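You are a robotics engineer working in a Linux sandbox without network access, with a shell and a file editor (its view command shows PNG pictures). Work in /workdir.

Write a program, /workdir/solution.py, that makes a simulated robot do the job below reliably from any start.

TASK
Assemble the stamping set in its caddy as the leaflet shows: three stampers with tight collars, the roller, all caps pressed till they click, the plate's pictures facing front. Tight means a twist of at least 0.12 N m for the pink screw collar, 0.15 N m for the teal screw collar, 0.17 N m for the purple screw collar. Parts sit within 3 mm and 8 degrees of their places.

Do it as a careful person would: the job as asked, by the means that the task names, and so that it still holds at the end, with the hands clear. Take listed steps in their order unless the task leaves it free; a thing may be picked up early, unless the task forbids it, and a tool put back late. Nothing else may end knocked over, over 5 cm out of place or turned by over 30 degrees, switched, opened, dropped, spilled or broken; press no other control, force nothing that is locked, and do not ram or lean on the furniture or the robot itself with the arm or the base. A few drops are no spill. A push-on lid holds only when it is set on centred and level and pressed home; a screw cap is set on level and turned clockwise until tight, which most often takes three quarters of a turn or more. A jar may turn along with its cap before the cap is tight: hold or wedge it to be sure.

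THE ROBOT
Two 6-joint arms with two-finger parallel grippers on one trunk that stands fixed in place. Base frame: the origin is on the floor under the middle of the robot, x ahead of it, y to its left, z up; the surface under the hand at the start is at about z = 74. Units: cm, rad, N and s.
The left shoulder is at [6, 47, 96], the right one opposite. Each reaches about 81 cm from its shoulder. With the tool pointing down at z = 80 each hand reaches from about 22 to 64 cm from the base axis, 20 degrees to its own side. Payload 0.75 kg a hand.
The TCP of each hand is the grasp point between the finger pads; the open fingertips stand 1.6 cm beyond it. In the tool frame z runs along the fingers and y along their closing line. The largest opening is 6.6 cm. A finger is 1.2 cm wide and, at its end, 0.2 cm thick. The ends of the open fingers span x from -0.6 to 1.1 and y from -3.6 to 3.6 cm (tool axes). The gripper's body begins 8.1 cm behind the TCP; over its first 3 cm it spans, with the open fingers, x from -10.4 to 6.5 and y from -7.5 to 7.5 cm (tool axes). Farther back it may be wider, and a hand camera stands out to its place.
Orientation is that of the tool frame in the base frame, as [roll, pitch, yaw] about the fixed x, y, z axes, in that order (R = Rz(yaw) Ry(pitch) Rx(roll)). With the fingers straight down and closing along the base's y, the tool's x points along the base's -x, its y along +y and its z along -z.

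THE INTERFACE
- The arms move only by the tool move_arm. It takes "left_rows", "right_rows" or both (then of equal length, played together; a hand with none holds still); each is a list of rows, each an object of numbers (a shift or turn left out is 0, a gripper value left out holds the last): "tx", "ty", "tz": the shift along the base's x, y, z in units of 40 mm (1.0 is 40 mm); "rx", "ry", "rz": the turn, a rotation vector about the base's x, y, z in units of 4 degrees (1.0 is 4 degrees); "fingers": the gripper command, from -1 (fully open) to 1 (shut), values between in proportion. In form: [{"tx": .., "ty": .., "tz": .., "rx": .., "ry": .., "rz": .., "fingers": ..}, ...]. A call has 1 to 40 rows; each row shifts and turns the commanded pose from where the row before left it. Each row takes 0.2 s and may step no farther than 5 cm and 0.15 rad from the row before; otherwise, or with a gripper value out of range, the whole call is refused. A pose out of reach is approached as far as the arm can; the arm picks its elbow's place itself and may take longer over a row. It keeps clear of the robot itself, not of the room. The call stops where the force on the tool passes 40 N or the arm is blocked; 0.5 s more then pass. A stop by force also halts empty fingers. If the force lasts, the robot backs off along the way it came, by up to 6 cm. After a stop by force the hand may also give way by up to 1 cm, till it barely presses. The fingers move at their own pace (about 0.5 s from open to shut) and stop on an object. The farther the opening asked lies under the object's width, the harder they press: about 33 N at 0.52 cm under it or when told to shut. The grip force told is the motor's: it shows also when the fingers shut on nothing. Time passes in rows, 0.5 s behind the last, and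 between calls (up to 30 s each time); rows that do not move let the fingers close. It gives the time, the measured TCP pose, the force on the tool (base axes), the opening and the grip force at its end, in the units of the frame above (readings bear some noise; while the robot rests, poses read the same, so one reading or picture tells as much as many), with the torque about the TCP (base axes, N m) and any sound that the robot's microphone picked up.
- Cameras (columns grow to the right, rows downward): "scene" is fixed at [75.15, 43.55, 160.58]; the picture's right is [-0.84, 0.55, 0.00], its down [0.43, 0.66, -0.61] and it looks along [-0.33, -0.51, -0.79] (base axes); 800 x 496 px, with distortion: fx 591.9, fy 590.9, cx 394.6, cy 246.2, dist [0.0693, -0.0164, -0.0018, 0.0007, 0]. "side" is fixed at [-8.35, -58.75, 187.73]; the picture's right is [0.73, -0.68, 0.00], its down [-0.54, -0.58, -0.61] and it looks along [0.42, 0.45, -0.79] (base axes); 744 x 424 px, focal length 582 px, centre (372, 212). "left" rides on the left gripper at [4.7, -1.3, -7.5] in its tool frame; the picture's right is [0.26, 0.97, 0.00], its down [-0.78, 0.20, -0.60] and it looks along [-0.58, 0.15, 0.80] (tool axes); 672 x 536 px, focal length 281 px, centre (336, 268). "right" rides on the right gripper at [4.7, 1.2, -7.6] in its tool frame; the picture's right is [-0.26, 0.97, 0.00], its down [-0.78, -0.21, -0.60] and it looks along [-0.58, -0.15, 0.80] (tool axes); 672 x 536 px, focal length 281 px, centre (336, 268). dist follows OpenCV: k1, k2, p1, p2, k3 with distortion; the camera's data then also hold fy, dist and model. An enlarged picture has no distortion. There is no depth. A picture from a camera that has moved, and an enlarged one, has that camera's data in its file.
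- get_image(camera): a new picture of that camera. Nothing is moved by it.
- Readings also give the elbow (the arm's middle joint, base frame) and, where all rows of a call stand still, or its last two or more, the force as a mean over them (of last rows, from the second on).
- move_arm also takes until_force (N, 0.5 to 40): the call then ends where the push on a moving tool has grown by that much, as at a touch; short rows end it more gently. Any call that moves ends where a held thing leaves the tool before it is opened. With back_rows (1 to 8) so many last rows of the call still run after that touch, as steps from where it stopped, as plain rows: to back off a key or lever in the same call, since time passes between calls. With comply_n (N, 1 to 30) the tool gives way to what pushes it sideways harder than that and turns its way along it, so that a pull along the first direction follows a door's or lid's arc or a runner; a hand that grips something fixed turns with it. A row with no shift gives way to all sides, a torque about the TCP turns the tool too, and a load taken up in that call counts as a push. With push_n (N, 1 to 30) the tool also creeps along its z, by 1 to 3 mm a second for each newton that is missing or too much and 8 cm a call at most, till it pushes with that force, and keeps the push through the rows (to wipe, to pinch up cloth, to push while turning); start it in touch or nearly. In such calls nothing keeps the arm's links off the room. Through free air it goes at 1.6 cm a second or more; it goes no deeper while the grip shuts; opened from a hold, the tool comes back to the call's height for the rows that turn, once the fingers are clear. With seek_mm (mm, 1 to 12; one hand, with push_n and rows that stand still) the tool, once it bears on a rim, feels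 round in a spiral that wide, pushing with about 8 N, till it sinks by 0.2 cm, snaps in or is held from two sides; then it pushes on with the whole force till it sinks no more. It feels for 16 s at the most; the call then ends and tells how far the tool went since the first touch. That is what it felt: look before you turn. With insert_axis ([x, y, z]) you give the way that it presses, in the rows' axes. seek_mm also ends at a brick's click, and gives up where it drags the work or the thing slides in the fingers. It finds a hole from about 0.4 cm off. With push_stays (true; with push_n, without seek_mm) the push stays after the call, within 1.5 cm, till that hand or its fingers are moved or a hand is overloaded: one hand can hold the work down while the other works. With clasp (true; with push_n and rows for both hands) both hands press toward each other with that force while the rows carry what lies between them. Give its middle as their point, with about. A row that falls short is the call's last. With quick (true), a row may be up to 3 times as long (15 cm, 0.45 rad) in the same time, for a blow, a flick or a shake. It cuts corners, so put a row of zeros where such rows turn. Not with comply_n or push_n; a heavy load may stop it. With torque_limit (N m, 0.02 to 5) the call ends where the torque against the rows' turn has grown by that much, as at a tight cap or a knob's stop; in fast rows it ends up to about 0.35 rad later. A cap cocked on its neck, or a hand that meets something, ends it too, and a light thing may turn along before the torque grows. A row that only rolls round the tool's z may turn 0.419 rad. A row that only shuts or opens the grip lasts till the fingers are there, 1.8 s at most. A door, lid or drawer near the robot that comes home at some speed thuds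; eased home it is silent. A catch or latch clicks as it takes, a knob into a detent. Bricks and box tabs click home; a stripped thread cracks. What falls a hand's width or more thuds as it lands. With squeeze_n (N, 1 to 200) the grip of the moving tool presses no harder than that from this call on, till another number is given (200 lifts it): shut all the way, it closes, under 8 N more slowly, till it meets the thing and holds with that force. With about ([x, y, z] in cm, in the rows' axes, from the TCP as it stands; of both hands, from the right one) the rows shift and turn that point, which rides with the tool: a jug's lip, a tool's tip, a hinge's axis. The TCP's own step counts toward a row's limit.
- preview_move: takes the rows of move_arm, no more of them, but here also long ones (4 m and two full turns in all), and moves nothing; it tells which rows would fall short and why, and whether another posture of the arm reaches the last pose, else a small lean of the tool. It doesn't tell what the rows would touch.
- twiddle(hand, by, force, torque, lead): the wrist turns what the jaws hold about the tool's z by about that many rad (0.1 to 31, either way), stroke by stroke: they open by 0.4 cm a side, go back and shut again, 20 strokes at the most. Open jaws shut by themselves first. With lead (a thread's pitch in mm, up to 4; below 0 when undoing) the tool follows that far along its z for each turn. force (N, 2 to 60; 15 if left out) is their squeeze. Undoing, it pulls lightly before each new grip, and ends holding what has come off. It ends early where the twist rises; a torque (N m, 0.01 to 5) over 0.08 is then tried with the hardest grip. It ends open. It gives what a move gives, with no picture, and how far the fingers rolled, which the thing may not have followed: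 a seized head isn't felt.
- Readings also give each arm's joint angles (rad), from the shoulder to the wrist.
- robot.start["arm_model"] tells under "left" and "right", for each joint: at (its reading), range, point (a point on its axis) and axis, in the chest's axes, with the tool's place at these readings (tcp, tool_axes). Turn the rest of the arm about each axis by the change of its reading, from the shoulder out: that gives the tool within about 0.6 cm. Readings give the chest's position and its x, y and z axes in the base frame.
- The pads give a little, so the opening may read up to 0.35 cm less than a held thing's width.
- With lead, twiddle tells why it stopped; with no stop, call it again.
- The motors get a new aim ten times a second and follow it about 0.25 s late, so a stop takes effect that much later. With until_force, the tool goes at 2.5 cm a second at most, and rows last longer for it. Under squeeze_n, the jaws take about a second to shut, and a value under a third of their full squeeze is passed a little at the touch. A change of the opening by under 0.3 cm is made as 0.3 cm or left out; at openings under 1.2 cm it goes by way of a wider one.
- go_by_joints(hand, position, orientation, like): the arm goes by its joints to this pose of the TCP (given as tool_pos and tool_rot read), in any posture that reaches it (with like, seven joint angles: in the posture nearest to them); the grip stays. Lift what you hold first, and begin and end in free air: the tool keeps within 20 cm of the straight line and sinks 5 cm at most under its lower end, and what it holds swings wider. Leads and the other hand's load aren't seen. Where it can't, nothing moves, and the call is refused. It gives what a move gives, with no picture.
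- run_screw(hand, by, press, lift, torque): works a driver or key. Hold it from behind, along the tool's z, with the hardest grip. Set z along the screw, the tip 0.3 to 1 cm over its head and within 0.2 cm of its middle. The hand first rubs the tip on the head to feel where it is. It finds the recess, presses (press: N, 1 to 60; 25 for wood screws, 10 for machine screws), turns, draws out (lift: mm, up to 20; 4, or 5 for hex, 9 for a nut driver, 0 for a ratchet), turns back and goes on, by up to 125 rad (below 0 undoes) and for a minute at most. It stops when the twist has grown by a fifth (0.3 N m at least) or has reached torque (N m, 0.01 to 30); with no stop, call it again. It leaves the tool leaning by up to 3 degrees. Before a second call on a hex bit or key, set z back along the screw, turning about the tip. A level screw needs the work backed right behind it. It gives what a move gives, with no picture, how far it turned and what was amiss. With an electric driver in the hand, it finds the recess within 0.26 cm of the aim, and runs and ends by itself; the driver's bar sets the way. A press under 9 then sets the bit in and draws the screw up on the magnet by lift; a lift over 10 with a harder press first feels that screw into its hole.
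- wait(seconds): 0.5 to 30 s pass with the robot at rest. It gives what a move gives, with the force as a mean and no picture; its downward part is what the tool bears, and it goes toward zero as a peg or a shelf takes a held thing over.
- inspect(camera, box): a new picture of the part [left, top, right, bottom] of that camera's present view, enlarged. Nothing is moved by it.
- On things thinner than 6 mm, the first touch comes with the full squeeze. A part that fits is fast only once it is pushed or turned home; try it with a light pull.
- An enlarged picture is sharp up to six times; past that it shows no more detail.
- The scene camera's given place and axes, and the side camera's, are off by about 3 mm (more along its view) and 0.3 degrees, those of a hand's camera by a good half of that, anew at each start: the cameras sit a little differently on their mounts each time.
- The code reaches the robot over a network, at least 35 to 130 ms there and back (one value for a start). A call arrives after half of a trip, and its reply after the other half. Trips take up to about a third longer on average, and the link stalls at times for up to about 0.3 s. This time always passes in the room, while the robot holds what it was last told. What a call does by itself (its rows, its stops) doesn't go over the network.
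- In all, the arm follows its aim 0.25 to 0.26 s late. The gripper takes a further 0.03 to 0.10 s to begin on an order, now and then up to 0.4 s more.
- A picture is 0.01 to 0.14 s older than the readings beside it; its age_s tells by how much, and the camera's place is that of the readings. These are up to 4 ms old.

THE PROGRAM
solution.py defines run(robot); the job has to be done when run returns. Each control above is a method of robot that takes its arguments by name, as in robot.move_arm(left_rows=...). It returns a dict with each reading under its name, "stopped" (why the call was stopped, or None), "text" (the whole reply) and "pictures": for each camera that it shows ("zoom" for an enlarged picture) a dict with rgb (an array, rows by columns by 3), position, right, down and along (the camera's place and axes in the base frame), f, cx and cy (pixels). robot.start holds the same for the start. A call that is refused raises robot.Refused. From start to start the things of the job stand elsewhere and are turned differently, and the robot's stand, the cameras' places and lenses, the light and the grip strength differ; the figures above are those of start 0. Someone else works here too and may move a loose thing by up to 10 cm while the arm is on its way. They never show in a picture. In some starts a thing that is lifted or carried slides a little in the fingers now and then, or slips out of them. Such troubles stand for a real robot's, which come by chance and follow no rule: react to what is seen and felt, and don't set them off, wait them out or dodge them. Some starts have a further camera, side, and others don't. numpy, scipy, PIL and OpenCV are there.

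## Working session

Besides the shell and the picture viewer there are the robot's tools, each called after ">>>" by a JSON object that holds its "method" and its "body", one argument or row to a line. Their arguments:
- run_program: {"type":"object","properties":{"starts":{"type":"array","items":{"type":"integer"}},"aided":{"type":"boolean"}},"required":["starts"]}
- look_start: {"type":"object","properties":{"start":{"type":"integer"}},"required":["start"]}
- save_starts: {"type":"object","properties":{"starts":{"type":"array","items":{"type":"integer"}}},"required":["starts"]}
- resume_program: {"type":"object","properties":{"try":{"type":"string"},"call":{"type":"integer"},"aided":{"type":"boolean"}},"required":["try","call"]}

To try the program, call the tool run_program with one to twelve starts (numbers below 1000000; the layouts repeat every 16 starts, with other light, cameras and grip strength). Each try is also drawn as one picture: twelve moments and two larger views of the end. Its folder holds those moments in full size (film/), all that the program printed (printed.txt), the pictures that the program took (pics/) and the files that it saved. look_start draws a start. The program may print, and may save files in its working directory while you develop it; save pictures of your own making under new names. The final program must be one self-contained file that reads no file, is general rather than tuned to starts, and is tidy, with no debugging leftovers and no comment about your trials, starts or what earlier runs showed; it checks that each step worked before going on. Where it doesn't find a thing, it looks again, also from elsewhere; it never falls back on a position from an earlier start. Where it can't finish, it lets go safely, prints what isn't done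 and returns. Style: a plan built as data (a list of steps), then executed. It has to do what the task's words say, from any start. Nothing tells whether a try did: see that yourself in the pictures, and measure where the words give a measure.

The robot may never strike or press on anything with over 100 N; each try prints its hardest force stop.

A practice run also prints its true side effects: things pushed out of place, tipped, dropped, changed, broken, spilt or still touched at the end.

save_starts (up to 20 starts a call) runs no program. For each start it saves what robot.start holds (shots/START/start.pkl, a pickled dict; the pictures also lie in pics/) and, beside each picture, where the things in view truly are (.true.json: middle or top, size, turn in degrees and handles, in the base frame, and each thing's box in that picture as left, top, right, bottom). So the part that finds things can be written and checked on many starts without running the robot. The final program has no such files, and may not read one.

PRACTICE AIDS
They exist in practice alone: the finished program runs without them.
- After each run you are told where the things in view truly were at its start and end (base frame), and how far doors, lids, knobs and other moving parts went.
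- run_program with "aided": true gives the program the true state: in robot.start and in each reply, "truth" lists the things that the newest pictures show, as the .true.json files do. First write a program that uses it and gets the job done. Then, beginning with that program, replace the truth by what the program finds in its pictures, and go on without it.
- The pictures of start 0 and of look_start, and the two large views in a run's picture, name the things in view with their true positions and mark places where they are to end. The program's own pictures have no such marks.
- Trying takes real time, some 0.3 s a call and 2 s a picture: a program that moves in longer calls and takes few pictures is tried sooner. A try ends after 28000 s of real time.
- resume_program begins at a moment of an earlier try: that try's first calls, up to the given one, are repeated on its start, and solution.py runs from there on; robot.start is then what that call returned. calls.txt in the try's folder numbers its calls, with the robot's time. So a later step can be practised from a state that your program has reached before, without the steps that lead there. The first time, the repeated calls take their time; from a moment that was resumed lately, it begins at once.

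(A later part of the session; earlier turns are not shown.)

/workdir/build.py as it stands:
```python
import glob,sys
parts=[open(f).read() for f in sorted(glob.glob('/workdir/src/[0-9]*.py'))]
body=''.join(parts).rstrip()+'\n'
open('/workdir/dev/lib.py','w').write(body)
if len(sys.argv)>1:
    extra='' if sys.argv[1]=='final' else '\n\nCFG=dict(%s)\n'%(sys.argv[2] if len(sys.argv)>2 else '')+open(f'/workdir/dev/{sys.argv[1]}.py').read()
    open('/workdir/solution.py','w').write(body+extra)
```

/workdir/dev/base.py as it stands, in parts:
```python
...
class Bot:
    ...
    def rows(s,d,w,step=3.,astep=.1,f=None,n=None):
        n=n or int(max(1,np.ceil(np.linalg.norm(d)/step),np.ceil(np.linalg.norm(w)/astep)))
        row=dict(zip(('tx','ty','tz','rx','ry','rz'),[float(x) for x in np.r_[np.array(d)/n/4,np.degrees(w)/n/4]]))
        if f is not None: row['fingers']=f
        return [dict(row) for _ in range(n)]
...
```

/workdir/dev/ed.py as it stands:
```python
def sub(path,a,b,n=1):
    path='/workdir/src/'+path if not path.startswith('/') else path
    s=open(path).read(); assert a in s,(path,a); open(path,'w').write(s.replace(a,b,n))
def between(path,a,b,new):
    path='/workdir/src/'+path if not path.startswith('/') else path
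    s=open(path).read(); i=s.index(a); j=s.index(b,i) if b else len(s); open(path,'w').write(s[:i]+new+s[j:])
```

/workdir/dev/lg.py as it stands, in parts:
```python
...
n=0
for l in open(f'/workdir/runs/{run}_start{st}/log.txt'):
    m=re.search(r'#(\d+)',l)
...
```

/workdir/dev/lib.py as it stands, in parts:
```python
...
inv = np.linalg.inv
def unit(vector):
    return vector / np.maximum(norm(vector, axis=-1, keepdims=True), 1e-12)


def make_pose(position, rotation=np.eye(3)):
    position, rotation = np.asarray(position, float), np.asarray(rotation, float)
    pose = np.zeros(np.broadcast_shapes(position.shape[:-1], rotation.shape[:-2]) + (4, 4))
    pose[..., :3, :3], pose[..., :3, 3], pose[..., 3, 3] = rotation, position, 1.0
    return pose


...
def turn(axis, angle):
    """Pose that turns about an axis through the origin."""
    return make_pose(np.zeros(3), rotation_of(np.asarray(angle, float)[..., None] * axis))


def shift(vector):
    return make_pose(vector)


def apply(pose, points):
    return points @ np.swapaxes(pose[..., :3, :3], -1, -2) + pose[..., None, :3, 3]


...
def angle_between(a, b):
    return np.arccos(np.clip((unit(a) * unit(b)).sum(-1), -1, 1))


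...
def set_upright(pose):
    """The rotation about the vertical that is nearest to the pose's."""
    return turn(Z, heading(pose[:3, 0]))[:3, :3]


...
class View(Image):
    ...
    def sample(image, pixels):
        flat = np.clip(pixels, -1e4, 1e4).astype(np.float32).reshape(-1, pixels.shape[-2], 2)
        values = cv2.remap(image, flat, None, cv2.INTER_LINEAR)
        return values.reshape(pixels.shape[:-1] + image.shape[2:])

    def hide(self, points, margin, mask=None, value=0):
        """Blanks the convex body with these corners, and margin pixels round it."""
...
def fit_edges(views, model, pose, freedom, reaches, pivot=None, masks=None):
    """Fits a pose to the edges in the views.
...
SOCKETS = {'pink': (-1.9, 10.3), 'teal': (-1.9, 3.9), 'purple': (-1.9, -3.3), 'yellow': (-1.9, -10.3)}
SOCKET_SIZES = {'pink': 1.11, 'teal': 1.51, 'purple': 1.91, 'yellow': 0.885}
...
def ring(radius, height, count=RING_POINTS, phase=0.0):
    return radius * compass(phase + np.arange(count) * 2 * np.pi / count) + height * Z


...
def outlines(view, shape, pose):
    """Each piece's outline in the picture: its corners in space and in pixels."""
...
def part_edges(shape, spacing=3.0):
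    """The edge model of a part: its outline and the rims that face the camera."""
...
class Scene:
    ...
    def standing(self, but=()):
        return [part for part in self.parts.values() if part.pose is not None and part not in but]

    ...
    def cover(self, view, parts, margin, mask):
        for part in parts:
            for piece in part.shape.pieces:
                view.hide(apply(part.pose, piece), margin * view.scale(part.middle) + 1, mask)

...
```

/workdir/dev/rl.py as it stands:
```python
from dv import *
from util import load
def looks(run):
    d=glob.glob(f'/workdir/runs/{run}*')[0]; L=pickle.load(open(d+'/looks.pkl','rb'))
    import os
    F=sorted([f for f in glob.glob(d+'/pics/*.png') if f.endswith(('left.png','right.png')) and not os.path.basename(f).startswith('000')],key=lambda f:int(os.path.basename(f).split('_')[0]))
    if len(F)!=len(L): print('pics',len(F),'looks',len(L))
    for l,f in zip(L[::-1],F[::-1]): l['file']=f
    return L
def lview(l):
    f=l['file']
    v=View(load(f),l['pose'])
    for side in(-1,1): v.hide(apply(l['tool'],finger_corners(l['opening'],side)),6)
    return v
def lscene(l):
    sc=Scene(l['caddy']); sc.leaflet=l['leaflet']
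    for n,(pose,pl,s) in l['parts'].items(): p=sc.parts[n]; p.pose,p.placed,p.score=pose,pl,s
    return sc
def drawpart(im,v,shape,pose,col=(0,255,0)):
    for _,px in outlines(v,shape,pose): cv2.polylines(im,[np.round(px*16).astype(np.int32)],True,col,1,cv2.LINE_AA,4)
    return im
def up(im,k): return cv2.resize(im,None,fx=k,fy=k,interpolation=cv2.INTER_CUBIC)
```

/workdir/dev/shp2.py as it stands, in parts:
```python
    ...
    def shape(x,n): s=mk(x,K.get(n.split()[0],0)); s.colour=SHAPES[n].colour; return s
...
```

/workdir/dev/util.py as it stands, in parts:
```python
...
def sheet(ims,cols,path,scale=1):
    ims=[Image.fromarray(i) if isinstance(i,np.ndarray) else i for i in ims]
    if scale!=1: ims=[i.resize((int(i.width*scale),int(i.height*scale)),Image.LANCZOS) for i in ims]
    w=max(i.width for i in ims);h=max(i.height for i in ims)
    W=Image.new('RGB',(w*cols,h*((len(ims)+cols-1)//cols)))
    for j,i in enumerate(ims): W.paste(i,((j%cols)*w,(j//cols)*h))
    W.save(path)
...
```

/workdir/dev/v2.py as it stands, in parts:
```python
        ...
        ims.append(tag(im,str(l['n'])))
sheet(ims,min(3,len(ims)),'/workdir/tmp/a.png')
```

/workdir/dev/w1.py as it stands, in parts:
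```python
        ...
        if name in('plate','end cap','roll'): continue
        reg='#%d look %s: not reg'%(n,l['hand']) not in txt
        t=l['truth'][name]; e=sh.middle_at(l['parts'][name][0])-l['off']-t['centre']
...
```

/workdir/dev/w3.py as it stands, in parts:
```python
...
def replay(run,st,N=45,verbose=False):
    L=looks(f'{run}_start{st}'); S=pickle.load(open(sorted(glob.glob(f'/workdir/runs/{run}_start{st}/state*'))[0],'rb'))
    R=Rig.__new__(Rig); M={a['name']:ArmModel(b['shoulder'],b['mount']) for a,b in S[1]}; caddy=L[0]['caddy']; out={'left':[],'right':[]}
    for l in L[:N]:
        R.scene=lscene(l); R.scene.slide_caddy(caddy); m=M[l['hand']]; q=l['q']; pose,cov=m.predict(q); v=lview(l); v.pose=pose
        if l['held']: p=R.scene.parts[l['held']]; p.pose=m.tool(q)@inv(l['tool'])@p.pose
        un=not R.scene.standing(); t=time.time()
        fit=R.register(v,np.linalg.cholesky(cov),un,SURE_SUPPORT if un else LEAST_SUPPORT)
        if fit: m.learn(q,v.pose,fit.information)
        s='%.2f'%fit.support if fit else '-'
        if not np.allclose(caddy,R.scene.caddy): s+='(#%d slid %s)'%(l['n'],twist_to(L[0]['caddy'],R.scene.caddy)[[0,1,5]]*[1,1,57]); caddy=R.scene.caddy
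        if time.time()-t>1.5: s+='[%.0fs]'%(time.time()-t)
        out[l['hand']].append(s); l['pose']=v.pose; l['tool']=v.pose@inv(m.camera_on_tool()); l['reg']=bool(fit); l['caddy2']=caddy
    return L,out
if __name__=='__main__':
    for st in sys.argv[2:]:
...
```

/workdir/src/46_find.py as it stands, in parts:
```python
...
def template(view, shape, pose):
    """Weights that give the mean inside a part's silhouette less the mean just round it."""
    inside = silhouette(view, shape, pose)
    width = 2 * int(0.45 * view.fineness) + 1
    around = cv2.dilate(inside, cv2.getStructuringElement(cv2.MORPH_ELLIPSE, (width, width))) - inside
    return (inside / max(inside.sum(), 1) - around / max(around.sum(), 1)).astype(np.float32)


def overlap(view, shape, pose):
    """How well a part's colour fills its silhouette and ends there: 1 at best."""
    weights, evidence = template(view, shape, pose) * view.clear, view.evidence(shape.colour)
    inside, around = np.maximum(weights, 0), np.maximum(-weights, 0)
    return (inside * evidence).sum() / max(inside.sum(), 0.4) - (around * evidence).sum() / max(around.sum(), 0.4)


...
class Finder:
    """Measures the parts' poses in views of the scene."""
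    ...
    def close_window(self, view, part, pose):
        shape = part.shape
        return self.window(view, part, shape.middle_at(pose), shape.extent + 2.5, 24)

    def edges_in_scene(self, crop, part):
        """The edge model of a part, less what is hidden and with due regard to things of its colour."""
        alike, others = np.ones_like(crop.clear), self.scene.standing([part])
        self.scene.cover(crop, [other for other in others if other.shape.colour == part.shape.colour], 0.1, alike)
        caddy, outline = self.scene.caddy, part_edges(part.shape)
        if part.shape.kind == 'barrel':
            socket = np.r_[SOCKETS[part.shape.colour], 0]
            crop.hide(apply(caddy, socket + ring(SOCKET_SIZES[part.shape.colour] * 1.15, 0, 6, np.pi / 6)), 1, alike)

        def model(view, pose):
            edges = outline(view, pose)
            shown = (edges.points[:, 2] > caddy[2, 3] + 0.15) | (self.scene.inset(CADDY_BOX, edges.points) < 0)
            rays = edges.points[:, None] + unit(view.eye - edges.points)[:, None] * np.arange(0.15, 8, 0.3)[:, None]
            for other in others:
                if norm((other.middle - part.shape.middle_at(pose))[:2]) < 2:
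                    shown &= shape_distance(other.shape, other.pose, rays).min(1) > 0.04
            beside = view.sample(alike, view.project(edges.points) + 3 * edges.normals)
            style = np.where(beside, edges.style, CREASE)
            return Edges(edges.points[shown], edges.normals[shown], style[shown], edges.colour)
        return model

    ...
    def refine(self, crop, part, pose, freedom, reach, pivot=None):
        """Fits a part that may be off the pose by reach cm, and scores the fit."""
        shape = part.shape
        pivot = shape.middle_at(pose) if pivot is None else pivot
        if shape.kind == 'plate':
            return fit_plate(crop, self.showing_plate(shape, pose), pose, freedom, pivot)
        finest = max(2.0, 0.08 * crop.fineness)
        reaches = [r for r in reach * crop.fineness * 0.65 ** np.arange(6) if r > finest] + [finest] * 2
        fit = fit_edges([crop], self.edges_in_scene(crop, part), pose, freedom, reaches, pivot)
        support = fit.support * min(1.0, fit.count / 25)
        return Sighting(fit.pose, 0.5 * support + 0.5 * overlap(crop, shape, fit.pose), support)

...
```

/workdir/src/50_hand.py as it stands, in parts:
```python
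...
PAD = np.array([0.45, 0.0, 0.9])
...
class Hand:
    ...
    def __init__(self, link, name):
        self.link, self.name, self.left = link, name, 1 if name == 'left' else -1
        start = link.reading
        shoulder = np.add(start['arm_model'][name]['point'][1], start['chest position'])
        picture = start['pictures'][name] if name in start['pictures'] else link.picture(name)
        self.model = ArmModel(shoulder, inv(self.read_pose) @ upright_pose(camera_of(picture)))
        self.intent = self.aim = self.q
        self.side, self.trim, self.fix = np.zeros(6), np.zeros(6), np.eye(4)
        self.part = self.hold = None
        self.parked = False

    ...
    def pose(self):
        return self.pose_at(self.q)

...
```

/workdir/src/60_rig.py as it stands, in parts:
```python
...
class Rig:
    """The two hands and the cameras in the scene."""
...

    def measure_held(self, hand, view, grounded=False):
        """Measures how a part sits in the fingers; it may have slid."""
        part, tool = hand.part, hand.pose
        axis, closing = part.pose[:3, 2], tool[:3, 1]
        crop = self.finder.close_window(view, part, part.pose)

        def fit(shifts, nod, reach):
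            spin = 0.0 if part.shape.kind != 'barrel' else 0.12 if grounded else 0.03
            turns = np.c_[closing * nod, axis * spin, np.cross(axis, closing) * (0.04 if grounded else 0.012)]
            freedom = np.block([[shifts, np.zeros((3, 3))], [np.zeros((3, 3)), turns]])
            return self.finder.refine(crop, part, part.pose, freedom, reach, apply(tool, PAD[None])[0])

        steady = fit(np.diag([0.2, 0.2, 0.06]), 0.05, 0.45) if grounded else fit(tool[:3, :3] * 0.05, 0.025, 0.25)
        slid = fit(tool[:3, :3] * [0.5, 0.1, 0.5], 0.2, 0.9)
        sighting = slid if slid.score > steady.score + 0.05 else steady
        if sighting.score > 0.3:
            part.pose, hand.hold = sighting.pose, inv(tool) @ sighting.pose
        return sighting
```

```bash
cd /workdir/dev; python - <<'E'
from ed import *
f='46_find.py'
sub(f,'''def overlap(view, shape, pose):
    """How well a part's colour fills its silhouette and ends there: 1 at best."""
    weights, evidence = template(view, shape, pose) * view.clear, view.evidence(shape.colour)
    inside, around = np.maximum(weights, 0), np.maximum(-weights, 0)''','''def overlap(view, shape, pose, unlike):
    """How well a part's colour fills its silhouette and, where unlike things lie behind, ends there: 1 at best."""
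    weights, evidence = template(view, shape, pose) * view.clear, view.evidence(shape.colour)
    inside, around = np.maximum(weights, 0), np.maximum(-weights, 0) * unlike''')
between(f,"    def edges_in_scene(self, crop, part):","        def model(view, pose):\n            edges = outline",'''    def unlike(self, crop, part):
        """The pixels in which no other known thing has the part's colour."""
        mask, colour = np.ones_like(crop.clear), part.shape.colour
        self.scene.cover(crop, [other for other in self.scene.standing([part]) if other.shape.colour == colour], 0.1, mask)
        if part.shape.kind == 'barrel':
            crop.hide(apply(self.scene.caddy, np.r_[SOCKETS[colour], 0] + ring(SOCKET_SIZES[colour] * 1.15, 0, 6, np.pi / 6)), 1, mask)
        return mask

    def edges_in_scene(self, part, unlike):
        """The edge model of a part, less what is hidden and with due regard to things of its colour."""
        caddy, others, outline = self.scene.caddy, self.scene.standing([part]), part_edges(part.shape)

''')
sub(f,"beside = view.sample(alike,","beside = view.sample(unlike,")
sub(f,"""        fit = fit_edges([crop], self.edges_in_scene(crop, part), pose,""","""        unlike = self.unlike(crop, part)
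        fit = fit_edges([crop], self.edges_in_scene(part, unlike), pose,""")
sub(f,"overlap(crop, shape, fit.pose), support)","overlap(crop, shape, fit.pose, unlike), support)")
f='60_rig.py'
between(f,"    def measure_held(self, hand, view, grounded=False):",None,'''    def measure_held(self, hand, view, grounded=False):
        """Measures how a part sits in the fingers; it may have slid, or nodded about the line between the pads."""
        part, tool = hand.part, hand.pose
        axis, closing, pad = part.pose[:3, 2], tool[:3, 1], apply(tool, PAD[None])[0]
        crop = self.finder.close_window(view, part, part.pose)

        def fit(shifts, nod, reach, nodded=0.0):
            spin = 0.0 if part.shape.kind != 'barrel' else 0.12 if grounded else 0.03
            turns = np.c_[closing * nod, axis * spin, np.cross(axis, closing) * (0.04 if grounded else 0.012)]
            freedom = np.block([[shifts, np.zeros((3, 3))], [np.zeros((3, 3)), turns]])
            return self.finder.refine(crop, part, shift(pad) @ turn(closing, nodded) @ shift(-pad) @ part.pose, freedom, reach, pad)

        sighting = fit(np.diag([0.2, 0.2, 0.06]), 0.05, 0.45) if grounded else fit(tool[:3, :3] * 0.05, 0.025, 0.25)
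        if grounded or sighting.score < hand.hold_score - 0.03:
            nods = (0.0,) if part.shape.kind == 'plate' else (0.0, -0.25, 0.25, -0.55, 0.55)
            slid = max((fit(tool[:3, :3] * [0.4, 0.1, 0.4], 0.15, 0.7, nod) for nod in nods), key=lambda s: s.score)
            sighting = slid if slid.score > sighting.score + 0.05 else sighting
        if sighting.score > 0.3:
            part.pose, hand.hold = sighting.pose, inv(tool) @ sighting.pose
        hand.hold_score = max(sighting.score, 0.0 if grounded else hand.hold_score)
        return sighting


''')
sub('50_hand.py',"        self.part = self.hold = None\n","        self.part, self.hold, self.hold_score = None, None, 0.0\n")
E
cd ..; python build.py; cat > dev/w4.py <<'E'
from rl import *
import sys,re
class FH: pass
def carries(run,st):
    L=looks(f'{run}_start{st}'); txt=open(f'/workdir/runs/{run}_start{st}/log.txt').read(); held=set(map(int,re.findall(r'#(\d+) held',txt))); out=[]; prev=None
    for l in L:
        if l['held'] and l['n'] in held:
            if prev!=l['held']: out.append([])
            l['reg']='#%d look %s: not reg'%(l['n'],l['hand']) not in txt; out[-1].append(l)
        prev=l['held']
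    return out
def replay(c):
    h=FH(); h.hold=inv(c[0]['tool'])@c[0]['parts'][c[0]['held']][0]; h.hold_score=0; rows=[]
    for i,l in enumerate(c):
        R=Rig.__new__(Rig); R.scene=lscene(l); R.finder=Finder(R.scene); h.part=p=R.scene.parts[l['held']]; h.pose=l['tool']; p.pose=h.pose@h.hold
        for n,o in R.scene.parts.items():
            if o.placed and o.shape.kind in('barrel','jelly','collar') and n!=p.name: o.pose=make_pose(apply(l['caddy'],np.r_[SOCKETS[n.split()[0]],-1.6 if o.shape.kind=='barrel' else 2.8][None])[0],set_upright(o.pose))
        s=R.measure_held(h,lview(l),grounded=i==0); t=l['truth'][p.name]; u=unit(-l['tool'][:2,0]); e=p.middle-l['off']-t['centre']
        rows.append((l['n'],s.score,np.degrees(angle_between(p.pose[:3,2],Z)),t['tilt'],e[:2]@u,e[2],l['reg'],*(h.hold@np.r_[p.shape.middle,1])[[0,2]],np.degrees(np.arctan2(h.hold[0,2],-h.hold[2,2]))))
    return np.array(rows)
if __name__=='__main__':
    A={}
    for st in sys.argv[3:]:
        for c in carries(sys.argv[1],st):
            if sys.argv[2]!='all' and c[0]['held'].split()[-1] not in sys.argv[2].split(','): continue
            r=replay(c); A[st,c[0]['held'],c[0]['n']]=r; bad=abs(r[:,2]-r[:,3])>4.5
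            if bad.any(): print(st,c[0]['held'],' '.join('#%d s%.2f %.0f/%.0f'%tuple(x[:4]) for x in r[bad][:5]))
    pickle.dump(A,open('/workdir/tmp/held.pkl','wb'))
E
cd dev; time python w4.py 024 collar,cap,jelly 32 35 36 37 39 40 41 42 43 46 | grep -v pics
```

```text
32 pink collar #833 s0.70 51/16 #842 s0.71 55/27 #847 s0.70 58/24 #851 s0.75 57/26
35 teal jelly #292 s0.44 55/3 #301 s0.46 90/1 #305 s0.54 74/2 #317 s0.59 94/18
37 pink collar #847 s0.66 35/21 #852 s0.68 42/28
39 teal jelly #366 s0.60 1/11 #375 s0.57 2/12
40 pink cap #1023 s0.96 12/2 #1032 s0.89 2/40
41 pink jelly #377 s0.73 0/21 #380 s0.79 9/21 #387 s0.59 1/10 #390 s0.57 1/10 #400 s0.53 1/7
41 pink cap #1258 s0.96 10/1 #1267 s0.93 9/1 #1276 s0.89 9/1
42 pink collar #727 s0.81 6/0
real	0m48.610s
user	0m47.412s
sys	0m1.224s
```

```bash
cd /workdir/dev; cat > w5.py <<'E'
from w4 import *
ims=[]
for a in sys.argv[2:]:
    st,n=a.split(':'); n=int(n)
    c=[c for c in carries(sys.argv[1],st) if any(l['n']==n for l in c)][0]; c=[l for l in c if l['n']<=n]
    import w4
    keep={}; f=Rig.measure_held
    def g(R,h,v,**k): s=f(R,h,v,**k); keep.update(R=R,h=h,v=v); return s
    Rig.measure_held=g; r=replay(c); Rig.measure_held=f
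    print(a,c[0]['held'],' '.join('s%.2f %.0f/%.0f'%tuple(x[1:4]) for x in r))
    p=keep['h'].part; cr=keep['v'].crop(p.middle,3.6,33); im=cv2.resize(cr.rgb,(330,330),interpolation=cv2.INTER_CUBIC); k=330/cr.rgb.shape[0]
    im2=im.copy()
    for _,px in outlines(cr,p.shape,p.pose): cv2.polylines(im2,[np.round(((px+.5)*k-.5)*16).astype(np.int32)],True,(0,255,0),1,cv2.LINE_AA,4)
    ims+=[tag(im,a),im2]
sheet(ims,4,'/workdir/tmp/a.png')
E
python w5.py 024 35:292 39:366 41:377 41:1258 32:833 41:387 | grep -v pics
```

```text
35:292 teal jelly s0.80 0/0 s0.75 1/0 s0.34 1/1 s0.66 0/0 s0.81 0/1 s0.56 0/1 s0.68 1/1 s0.73 0/1 s0.47 12/11 s0.40 1/2 s0.41 1/2 s0.44 13/14 s0.44 55/3
39:366 teal jelly s0.86 1/0 s0.94 1/0 s0.58 1/1 s0.70 1/1 s0.70 0/2 s0.69 12/12 s0.60 1/11
41:377 pink jelly s0.86 1/0 s0.80 1/0 s0.84 0/1 s0.75 0/1 s0.67 0/2 s0.83 0/2 s0.86 0/1 s0.75 0/1 s0.73 0/21
41:1258 pink cap s0.96 0/1 s0.98 0/1 s0.95 0/2 s0.96 10/1
32:833 pink collar s0.92 1/1 s0.90 1/2 s0.91 0/1 s0.90 0/1 s0.91 15/15 s0.97 16/16 s0.96 0/1 s0.92 13/13 s0.86 45/45 s0.70 51/16
41:387 pink jelly s0.86 1/0 s0.80 1/0 s0.84 0/1 s0.75 0/1 s0.67 0/2 s0.83 0/2 s0.86 0/1 s0.75 0/1 s0.73 0/21 s0.79 9/21 s0.59 1/10
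```

View /workdir/tmp/a.png

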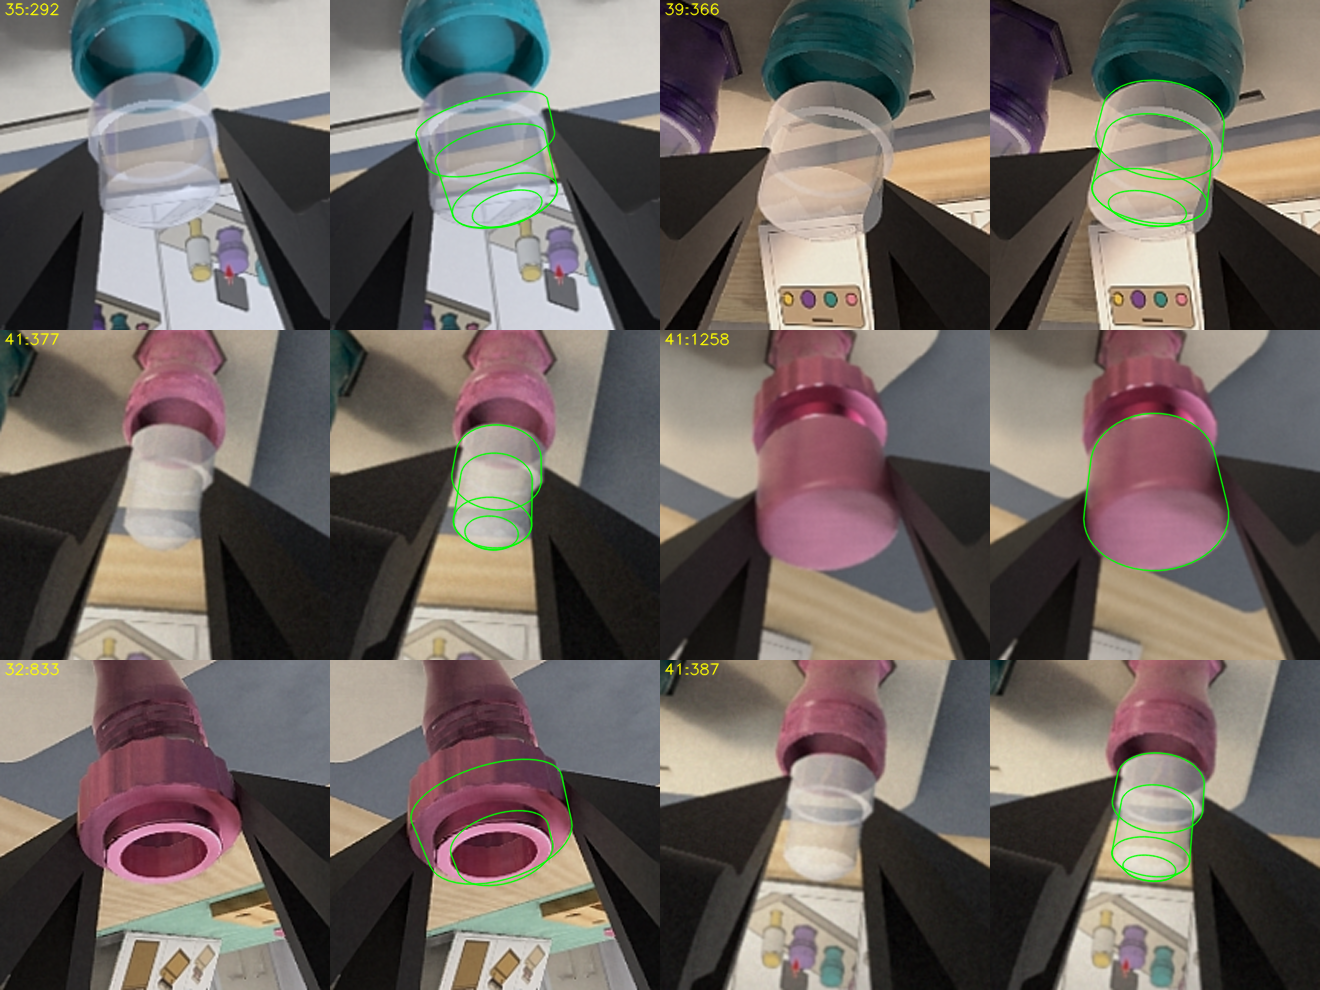

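```bash
cd /workdir; ls; wc -l src/*.py dev/rec.py build.py; cat build.py
```

```text
build.py
dev
pics
runs
shots
solution.py
src
start0
tmp
    95 src/10_geometry.py
   130 src/20_arm.py
   282 src/30_view.py
   159 src/35_caddy.py
   180 src/40_parts.py
   117 src/45_scene.py
   307 src/46_find.py
   227 src/50_hand.py
   233 src/55_planner.py
   216 src/60_rig.py
   442 src/70_work.py
   122 dev/rec.py
     7 build.py
  2517 total
import glob,sys
parts=[open(f).read() for f in sorted(glob.glob('/workdir/src/[0-9]*.py'))]
body=''.join(parts).rstrip()+'\n'
open('/workdir/dev/lib.py','w').write(body)
if len(sys.argv)>1:
    extra='' if sys.argv[1]=='final' else '\n\nCFG=dict(%s)\n'%(sys.argv[2] if len(sys.argv)>2 else '')+open(f'/workdir/dev/{sys.argv[1]}.py').read()
    open('/workdir/solution.py','w').write(body+extra)
```

```bash
cd /workdir; cat src/70_work.py
```

```text
# ---------------------------------------------------------------- the plan

@dataclass(frozen=True)
class Step:
    """What to do with a part of a unit; within a stage, the units may go in any order.

    The part's foot is to be at the seat, in the frame of its base (or of the caddy); it first meets
    the base higher by entry. Twist is the least that counts as tight, in N m.
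    """
    stage: int
    unit: str
    action: str
    part: str
    base: str = None
    seat: tuple = (0, 0, 0)
    entry: float = 0.0
    twist: float = 0.0


STAMPERS = {'purple': 0.17, 'teal': 0.15, 'pink': 0.12}
THREAD_PITCH, THREAD_LENGTH = 0.2, 0.55
PLAN = [
    *(Step(1, colour, 'put', f'{colour} barrel', None, (*SOCKETS[colour], -1.6), 1.6) for colour in STAMPERS),
    *(Step(2, colour, 'put', f'{colour} jelly', f'{colour} barrel', (0, 0, 4.4), 0.8) for colour in STAMPERS),
    *(step for colour, twist in STAMPERS.items() for step in (
        Step(3, colour, 'put', f'{colour} collar', f'{colour} barrel', (0, 0, 4.4 + THREAD_LENGTH), 1.2),
        Step(3, colour, 'tighten', f'{colour} collar', f'{colour} barrel', (0, 0, 4.4), twist=twist))),
    *(step for colour in STAMPERS for step in (
        Step(4, colour, 'put', f'{colour} cap', f'{colour} collar', (0, 0, 1.28), 0.9),
        Step(4, colour, 'press', f'{colour} cap', f'{colour} collar', (0, 0, 1.11)))),
    Step(5, 'roller', 'put', 'handle', None, (*SOCKETS['yellow'], -2.0), 2.0),
    Step(6, 'roller', 'put', 'roll', 'handle', (0, 0, 5.9), 5.7),
    Step(6, 'roller', 'put', 'end cap', 'handle', (0, 0, 11.0), 0.6),
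    Step(6, 'roller', 'press', 'end cap', 'handle', (0, 0, 10.9)),
    Step(7, 'plate', 'put', 'plate', None, (*SLOT_MIDDLE, -1.6), 1.6),
]
MOST_TRIES, FAR_AWAY = 6, 70.0
SQUEEZES = {'jelly': 15, 'cap': 20, 'roll': 20}


# ---------------------------------------------------------------- the work

class Assembler(Rig):
    """Carries out the steps."""

    def __init__(self, robot):
        super().__init__(robot)
        self.done, self.tries = set(), Counter()
        self.turned, self.fast = {}, set()

    def stack(self, spot, but=None):
        return tuple(part for part in self.scene.standing([but]) if part.placed and norm((part.middle - spot)[:2]) < 2)

    def seat_of(self, step):
        """Where a part's foot belongs, with its base as last seen; the seat is always upright."""
        base = self.scene.parts[step.base].pose if step.base else self.scene.caddy
        return make_pose(apply(base, np.array([step.seat], float))[0], self.scene.caddy[:3, :3])

    def seats_for(self, step):
        """The ways to set a part in. Far away, the plate is set in a little, leaning toward the robot, and slides home."""
        seat = self.seat_of(step)
        seats = [Place(seat, step.entry, self.stack(seat[:3, 3]), is_seat=True)]
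        if step.part == 'plate':
            for lean, depth in ((2, 1.2), (5, 0.85), (9, 0.7)):
                pose = seat @ shift((step.entry - 0.3) * Z) @ turn(Y, -rad(lean)) @ shift((0.3 - depth) * Z)
                seats.append(Place(pose, depth, value=0.4 * lean, is_seat=True))
        return seats

    def sits(self, step):
        """Whether a part, as last seen, is in its seat. One that was screwed or clicked on is not taken off again."""
        part, seat = self.scene.parts[step.part], self.seat_of(step)
        if part in self.fast or self.turned.get(part, 0) > np.pi:
            return part.shape.alike(seat, part.pose)
        off = part.middle - part.shape.middle_at(seat)
        return norm(off[:2]) < 0.35 and abs(off[2]) < 0.3 and angle_between(part.pose[:3, 2], Z) < rad(8)

    @staticmethod
    def grips(hand, grip):
        return -0.5 < hand.opening - grip.width < 0.35 and hand.opening > 0.04

    def check_grip(self, hand, grip):
        if not self.grips(hand, grip):
            raise Trouble(f'the fingers are {hand.opening:.1f} cm apart and do not hold the part')

    def let_go(self, hand, grip, rise):
        hand.relax()
        hand.set_fingers(opening_for(grip))
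        hand.part = None
        hand.rise(rise)

    def approach(self, route):
        """Brings a hand over a loose part and measures it from there; gives the grasp."""
        part = route.part
        for _ in range(5):
            grasp = route.choose_grasp()
            hand, seen = grasp.hand, part.pose
            self.travel(hand, lookout(grasp.tool, grasp.rise + 2))
            hand.set_fingers(opening_for(grasp.grip))
            self.locate(hand, part)
            if not part.shape.alike(seen, part.pose):
                continue
            grasp = route.choose_grasp()
            if grasp.hand is not hand or norm(twist_to(hand.pose, grasp.tool)[3:]) > 0.5:
                continue
            seen = part.pose
            hand.set_fingers(opening_for(grasp.grip))
            hand.land(shift(grasp.rise * Z) @ grasp.tool, tolerance=0.12, tries=2)
            self.locate(hand, part)
            if part.shape.alike(seen, part.pose):
                return replace(grasp, tool=part.shape.carry_along(grasp.tool, seen, part.pose))
            hand.rise(2.0)
        raise Trouble(f'the {part.name} looks different each time')

    def square_up(self, part, grasp):
        """Turns a lying part into line with the fingers by closing them on it."""
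        hand, pivot = grasp.hand, apply(part.pose, grasp.grip.height * Z[None])[0]
        self.come_down(hand, grasp.tool, grasp.rise)
        hand.set_fingers(0.0)
        hand.set_fingers(FULL_OPENING)
        hand.rise(grasp.rise)
        part.pose = shift(pivot) @ turn(Z, grasp.grip.skew) @ shift(-pivot) @ part.pose
        self.locate(hand, part)

    def pick(self, part, grasp, origin):
        """Takes up a part and measures how it sits in the fingers."""
        hand, grip = grasp.hand, grasp.grip
        self.come_down(hand, grasp.tool, grasp.rise)
        hand.set_fingers(0.0, SQUEEZES.get(part.shape.kind, FULL_SQUEEZE))
        self.check_grip(hand, grip)
        hold = inv(hand.pose) @ part.pose
        hand.part, hand.hold = part, shift(-(hold @ np.r_[0, grip.aside, grip.height, 1])[1] * Y) @ hold
        self.fast.discard(part)
        self.turned.pop(part, None)
        self.measure_held(hand, self.look(hand), grounded=True)
        hand.glide(shift((origin.entry + 2.0) * Z) @ hand.pose, 0.6)
        self.check_grip(hand, grip)
        self.measure_held(hand, self.look(hand))

    @staticmethod
    def come_down(hand, tool, rise):
        """Brings the open fingers down round a part."""
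        hand.land(shift(rise * Z) @ tool, tolerance=0.12, tries=2)
        hand.glide(shift(0.5 * Z) @ tool, 0.6)
        miss = apply(hand.pose, PAD[None])[0] - apply(tool, PAD[None])[0] - 0.5 * Z
        if miss[2] > 0.6:
            raise Trouble('the fingers have met something on the way down')
        hand.glide(shift(-miss) @ tool, 0.3)

    def line_up(self, hand, step, place, goal):
        """Holds the part just over its place, as the hand's camera sees both; gives the goal as it now stands."""
        for attempt in range(5):
            view = self.look(hand)
            self.measure_held(hand, view)
            if place.is_seat and step.base:
                base = self.scene.parts[step.base]
                sighting = self.finder.fit_standing(view, base, base.pose)
                if sighting.support > 0.45:
                    base.pose = sighting.pose
                goal = make_pose(self.seat_of(step)[:3, 3], goal[:3, :3])
            over = shift((place.entry + 0.4) * Z) @ goal
            error = twist_to(over, hand.part.pose)
            if attempt and norm(error[:2]) < 0.07 + 0.02 * attempt and abs(error[2]) < 0.25 and norm(error[3:]) < 0.035:
                break
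            hand.land(over @ inv(hand.hold), hand.hold[:3, 3], tolerance=0.06 if place.is_seat else 0.3)
            if not place.is_seat:
                break
        return goal

    @staticmethod
    def height_over(hand, goal):
        return (hand.pose @ hand.hold)[2, 3] - goal[2, 3]

    def lower(self, hand, place, goal):
        """Lowers the held part gently; tells whether it went all the way."""
        tool = goal @ inv(hand.hold)
        for height in np.r_[np.arange(place.entry - 0.5, 0.25, -0.8), -0.1]:
            hand.glide(shift(height * Z) @ tool, 0.3)
            if self.height_over(hand, goal) - height > 0.45:
                hand.follow([hand.intent], push=4)
                if self.height_over(hand, goal) - height > 0.45:
                    return False
        if place.is_seat:
            hand.follow([hand.intent], push=4)
        return self.height_over(hand, goal) < 0.22

    def set_down(self, hand, grip, step, place, goal):
        """Brings the held part to a place and sets it in."""
        self.travel(hand, shift((place.entry + 2.0) * Z) @ goal @ inv(hand.hold))
        for attempt in range(4):
            self.check_grip(hand, grip)
            goal = self.line_up(hand, step, place, goal)
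            if self.lower(hand, place, goal) or not place.is_seat:
                return
            self.measure_held(hand, self.look(hand))
            if attempt and self.height_over(hand, goal) > 0.22:
                hand.relax()
                hand.feel_round(6)
            if self.height_over(hand, goal) < 0.22:
                return
            hand.relax()
            hand.glide(shift((place.entry + 1.2) * Z) @ goal @ inv(hand.hold), 0.6)
        raise Trouble(f'the {hand.part.name} does not go in')

    def deliver(self, route, step, grasp, origin):
        """Sets the held part in its seat, or down for another grasp; if that fails, back where it came from."""
        hand, part = grasp.hand, route.part
        place, goal = route.choose_place(hand, grasp.grip, route.places + [origin])
        if place is None:
            place, goal = origin, origin.pose
        if place.is_seat:
            part.berths.append(self.seat_of(step))
        try:
            self.set_down(hand, grasp.grip, step, place, goal)
        except Trouble:
            if self.grips(hand, grasp.grip) and place is not origin:
                hand.relax()
                hand.rise(np.clip(place.entry + 1.5 - self.height_over(hand, goal), 0.5, 8))
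                self.set_down(hand, grasp.grip, step, origin, route.choose_place(hand, grasp.grip, [origin])[1])
            raise
        part.pose, part.placed = hand.pose @ hand.hold, place.is_seat
        if place.is_seat and part.shape.kind == 'collar':
            self.start_thread(hand, part)
        self.let_go(hand, grasp.grip, route.rise(place, grasp.grip))

    def put(self, step):
        part = self.scene.parts[step.part]
        if part.pose is None:
            raise Trouble(f'the {part.name} is not to be seen')
        route = Route(self.scene, self.hands, part, self.seats_for(step))
        for _ in range(7):
            grasp, heard = self.approach(route), len(self.link.sounds)
            if self.sits(step):
                part.placed = True
                return
            if abs(grasp.grip.skew) > rad(12):
                self.square_up(part, grasp)
                continue
            origin = route.origin()
            self.pick(part, grasp, origin)
            self.deliver(route, step, grasp, origin)
            if part.placed:
                if part.shape.kind == 'cap' and self.clicked(heard):
                    self.fast.add(part)
                return self.check_seated(grasp.hand, step)
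        raise Trouble(f'the {part.name} could not be brought to its place')

    def clicked(self, since):
        return any('snap' in sound for sound in self.link.sounds[since:])

    def check_seated(self, hand, step):
        """Looks whether a part stands in its seat."""
        part, seat = self.scene.parts[step.part], self.seat_of(step)
        part.pose = make_pose(seat[:3, 3], set_upright(part.pose))
        hand.glide(hand.pose_at(hand.intent) @ shift(-1.0 * Z))
        sighting = self.finder.fit_berthed(self.look(hand), part, part.pose)
        if sighting.support > 0.45:
            part.pose = sighting.pose
        if max(sighting.score, sighting.support) < LEAST_SCORE or not self.sits(step):
            self.undo(part)
            raise Trouble(f'the {part.name} does not sit right')

    def turn_about(self, hand, start, axis, angles):
        """Turns the hand clockwise from its start pose about the vertical through the axis, following the thread."""
        screwing = shift(axis - THREAD_PITCH * angles[:, None] / (2 * np.pi) * Z) @ turn(Z, -angles) @ shift(-axis)
        hand.follow(hand.joints_for(screwing @ start), 2.0, 0.1, push=2)

    def start_thread(self, hand, collar):
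        """Gives a collar that has just been set on its first turn, as far as the hand has room."""
        start, axis = hand.pose, collar.pose[:3, 3]
        angles = rad(np.arange(5, 61, 5))
        tools = shift(axis) @ turn(Z, -angles) @ shift(-axis) @ start
        costs = station_cost(self.scene, hand, tools, hand.opening + FINGER_ROOM, 3.0, self.stack(axis))
        angles = angles[np.isfinite(np.cumsum(costs))]
        hand.part, self.turned[collar] = None, 0.0
        if len(angles):
            self.turn_about(hand, start, axis, angles)
            self.turned[collar] = angles[-1]

    @staticmethod
    def resistance(hand):
        """The twist, in N m, that works against a clockwise turn."""
        return -hand.reading('moment') @ hand.pose[:3, 2]

    def stroke(self, hand, collar, axis, sweep, target):
        """Turns a gripped collar by up to the sweep, the slower the nearer the thread's end; tells whether it is tight."""
        start, angle, firm = hand.pose, 0.0, 0.0
        while angle < sweep - 0.01:
            turns = self.turned[collar] / (2 * np.pi)
            step = min(rad(3 if firm else 45 if turns < 2.2 else 15 if turns < 2.8 else 7.5), sweep - angle)
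            self.turn_about(hand, start, axis, np.linspace(angle, angle + step, 7)[1:])
            angle, self.turned[collar] = angle + step, self.turned[collar] + step
            resistance = self.resistance(hand)
            if resistance > target:
                return True
            firm = firm + step if resistance > 0.11 else 0.0
            if firm > rad(35) and resistance > 0.7 * target:
                return True
        return False

    def tighten(self, step):
        collar = self.scene.parts[step.part]
        if collar in self.fast:
            return
        self.turned.setdefault(collar, 0.0)
        grip, stack = Grip(0.7, 2 * collar.shape.radius), self.stack(collar.middle)
        axis = self.seat_of(step)[:3, 3]
        hand, first, sweep = choose_stroke(self.scene, self.hands, axis + (grip.height + 0.2) * Z, opening_for(grip), stack)
        self.travel(hand, lookout(first, 4.5))
        hand.set_fingers(opening_for(grip))
        self.look(hand)
        hand.land(shift(2.5 * Z) @ first, tolerance=0.12, tries=2)
        sighting = self.finder.fit_standing(self.look(hand), collar, collar.pose)
        centring = (sighting.pose[:3, 3] - axis) * [1, 1, 0] * (sighting.support > 0.45)
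        axis, first = axis + centring, shift(centring - 0.2 * Z) @ first
        for count in itertools.count():
            left = max(THREAD_LENGTH - THREAD_PITCH * self.turned[collar] / (2 * np.pi), 0)
            tool = shift(left * Z) @ first
            if count:
                back = shift(axis) @ turn(Z, np.linspace(-sweep, 0, 13)[1:]) @ shift(-axis) @ tool
                hand.follow(hand.joints_for(back))
            else:
                hand.glide(tool, 0.6)
            hand.restate()
            clockwise = np.r_[np.cross(-Z, tool[:3, 3] - axis), -Z] * rad(5)
            hand.land(tool, tolerance=0.15, tries=2, onward=clockwise)
            hand.set_fingers(0.0)
            self.check_grip(hand, grip)
            tight = self.stroke(hand, collar, axis, sweep, 2 * step.twist + 0.05)
            hand.relax()
            hand.set_fingers(opening_for(grip))
            collar.pose = make_pose(axis + left * Z, collar.pose[:3, :3])
            if tight:
                self.fast.add(collar)
                break
            if self.turned[collar] > 5 * 2 * np.pi:
                raise Trouble(f'the {collar.name} does not come tight')
        hand.rise(3.0)
        self.check_seated(hand, step)

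    def press(self, step):
        cap = self.scene.parts[step.part]
        if cap in self.fast:
            return
        top = apply(cap.pose, cap.shape.height * Z[None])[0]
        hand, tool = choose_press(self.scene, self.hands, top, self.stack(top))
        self.travel(hand, lookout(tool, 4.0))
        hand.set_fingers(0.0)
        self.look(hand)
        hand.land(shift(0.6 * Z) @ tool, FINGERTIP, tolerance=0.1, tries=3)
        hand.glide(shift(-0.15 * Z) @ tool, 0.3)
        heard = len(self.link.sounds)
        for force in (8, 14, 19, 24, 28, 32):
            hand.follow([hand.intent], 0.5, push=force)
            if self.clicked(heard):
                self.fast.add(cap)
                break
        hand.follow([hand.intent], 0.8)
        hand.rise(2.5)
        hand.set_fingers(FULL_OPENING)
        if not self.clicked(heard):
            raise Trouble(f'the {cap.name} did not click')
        self.check_seated(hand, step)

    def undo(self, part):
        """Counts a part as loose again, and the steps with it and those that build on it as open."""
        first = next(step for step in PLAN if step.part == part.name)
        for step in PLAN[PLAN.index(first):]:
            if step.unit == first.unit:
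                self.done.discard(step)
                self.scene.parts[step.part].placed = False

    def back_off(self):
        """Opens the fingers and takes the hands clear."""
        for hand in self.hands:
            if hand.parked:
                continue
            if hand.part:
                hand.part.pose, hand.part = hand.pose @ hand.hold, None
            hand.relax()
            hand.set_fingers(min(hand.opening + FINGER_ROOM, FULL_OPENING))
            hand.rise(5.0)
            self.park(hand)

    def review(self):
        """Looks whether the top part of each unit is still in its place, and where the loose parts are."""
        groups = self.overview()
        for name in dict.fromkeys(step.unit for step in PLAN):
            for step in reversed([step for step in PLAN if step.unit == name and step.action == 'put' and step in self.done]):
                part = self.scene.parts[step.part]
                if self.finder.judge(sum(groups, []), part) > 0.3:
                    break
                part.berths.append(part.pose)
                self.undo(part)
        self.survey(groups)

    def next_step(self):
        """The open step to take now: one that has failed waits for the others, and parts far away are fetched first."""
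        def urgency(step):
            part = self.scene.parts[step.part]
            far = part.pose is not None and min(norm(part.middle - hand.model.shoulder) for hand in self.hands) > FAR_AWAY
            return step.stage, self.tries[step], step.action == 'put', not far

        firsts = {}
        for step in PLAN:
            if step not in self.done:
                firsts.setdefault(step.unit, step)
        return min((step for step in firsts.values() if self.tries[step] < MOST_TRIES), key=urgency, default=None)

    def assemble(self):
        self.prepare()
        while step := self.next_step():
            self.tries[step] += 1
            try:
                getattr(self, step.action)(step)
                self.done.add(step)
                if self.next_step():
                    continue
            except Trouble as trouble:
                print(f'{step.action} the {step.part}: {trouble}')
            for recovery in (self.back_off, self.review):
                insist(recovery)


def insist(action):
    """Tries an action up to three times."""
    for _ in range(2):
        try:
            return action()
        except Trouble as trouble:
            print(trouble)
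    return action()


def run(robot):
    assembler = Assembler(robot)
    try:
        assembler.assemble()
    except Trouble as trouble:
        print(f'giving up: {trouble}')
    for step in PLAN:
        if step not in assembler.done:
            print(f'not done: {step.action} the {step.part}')
```

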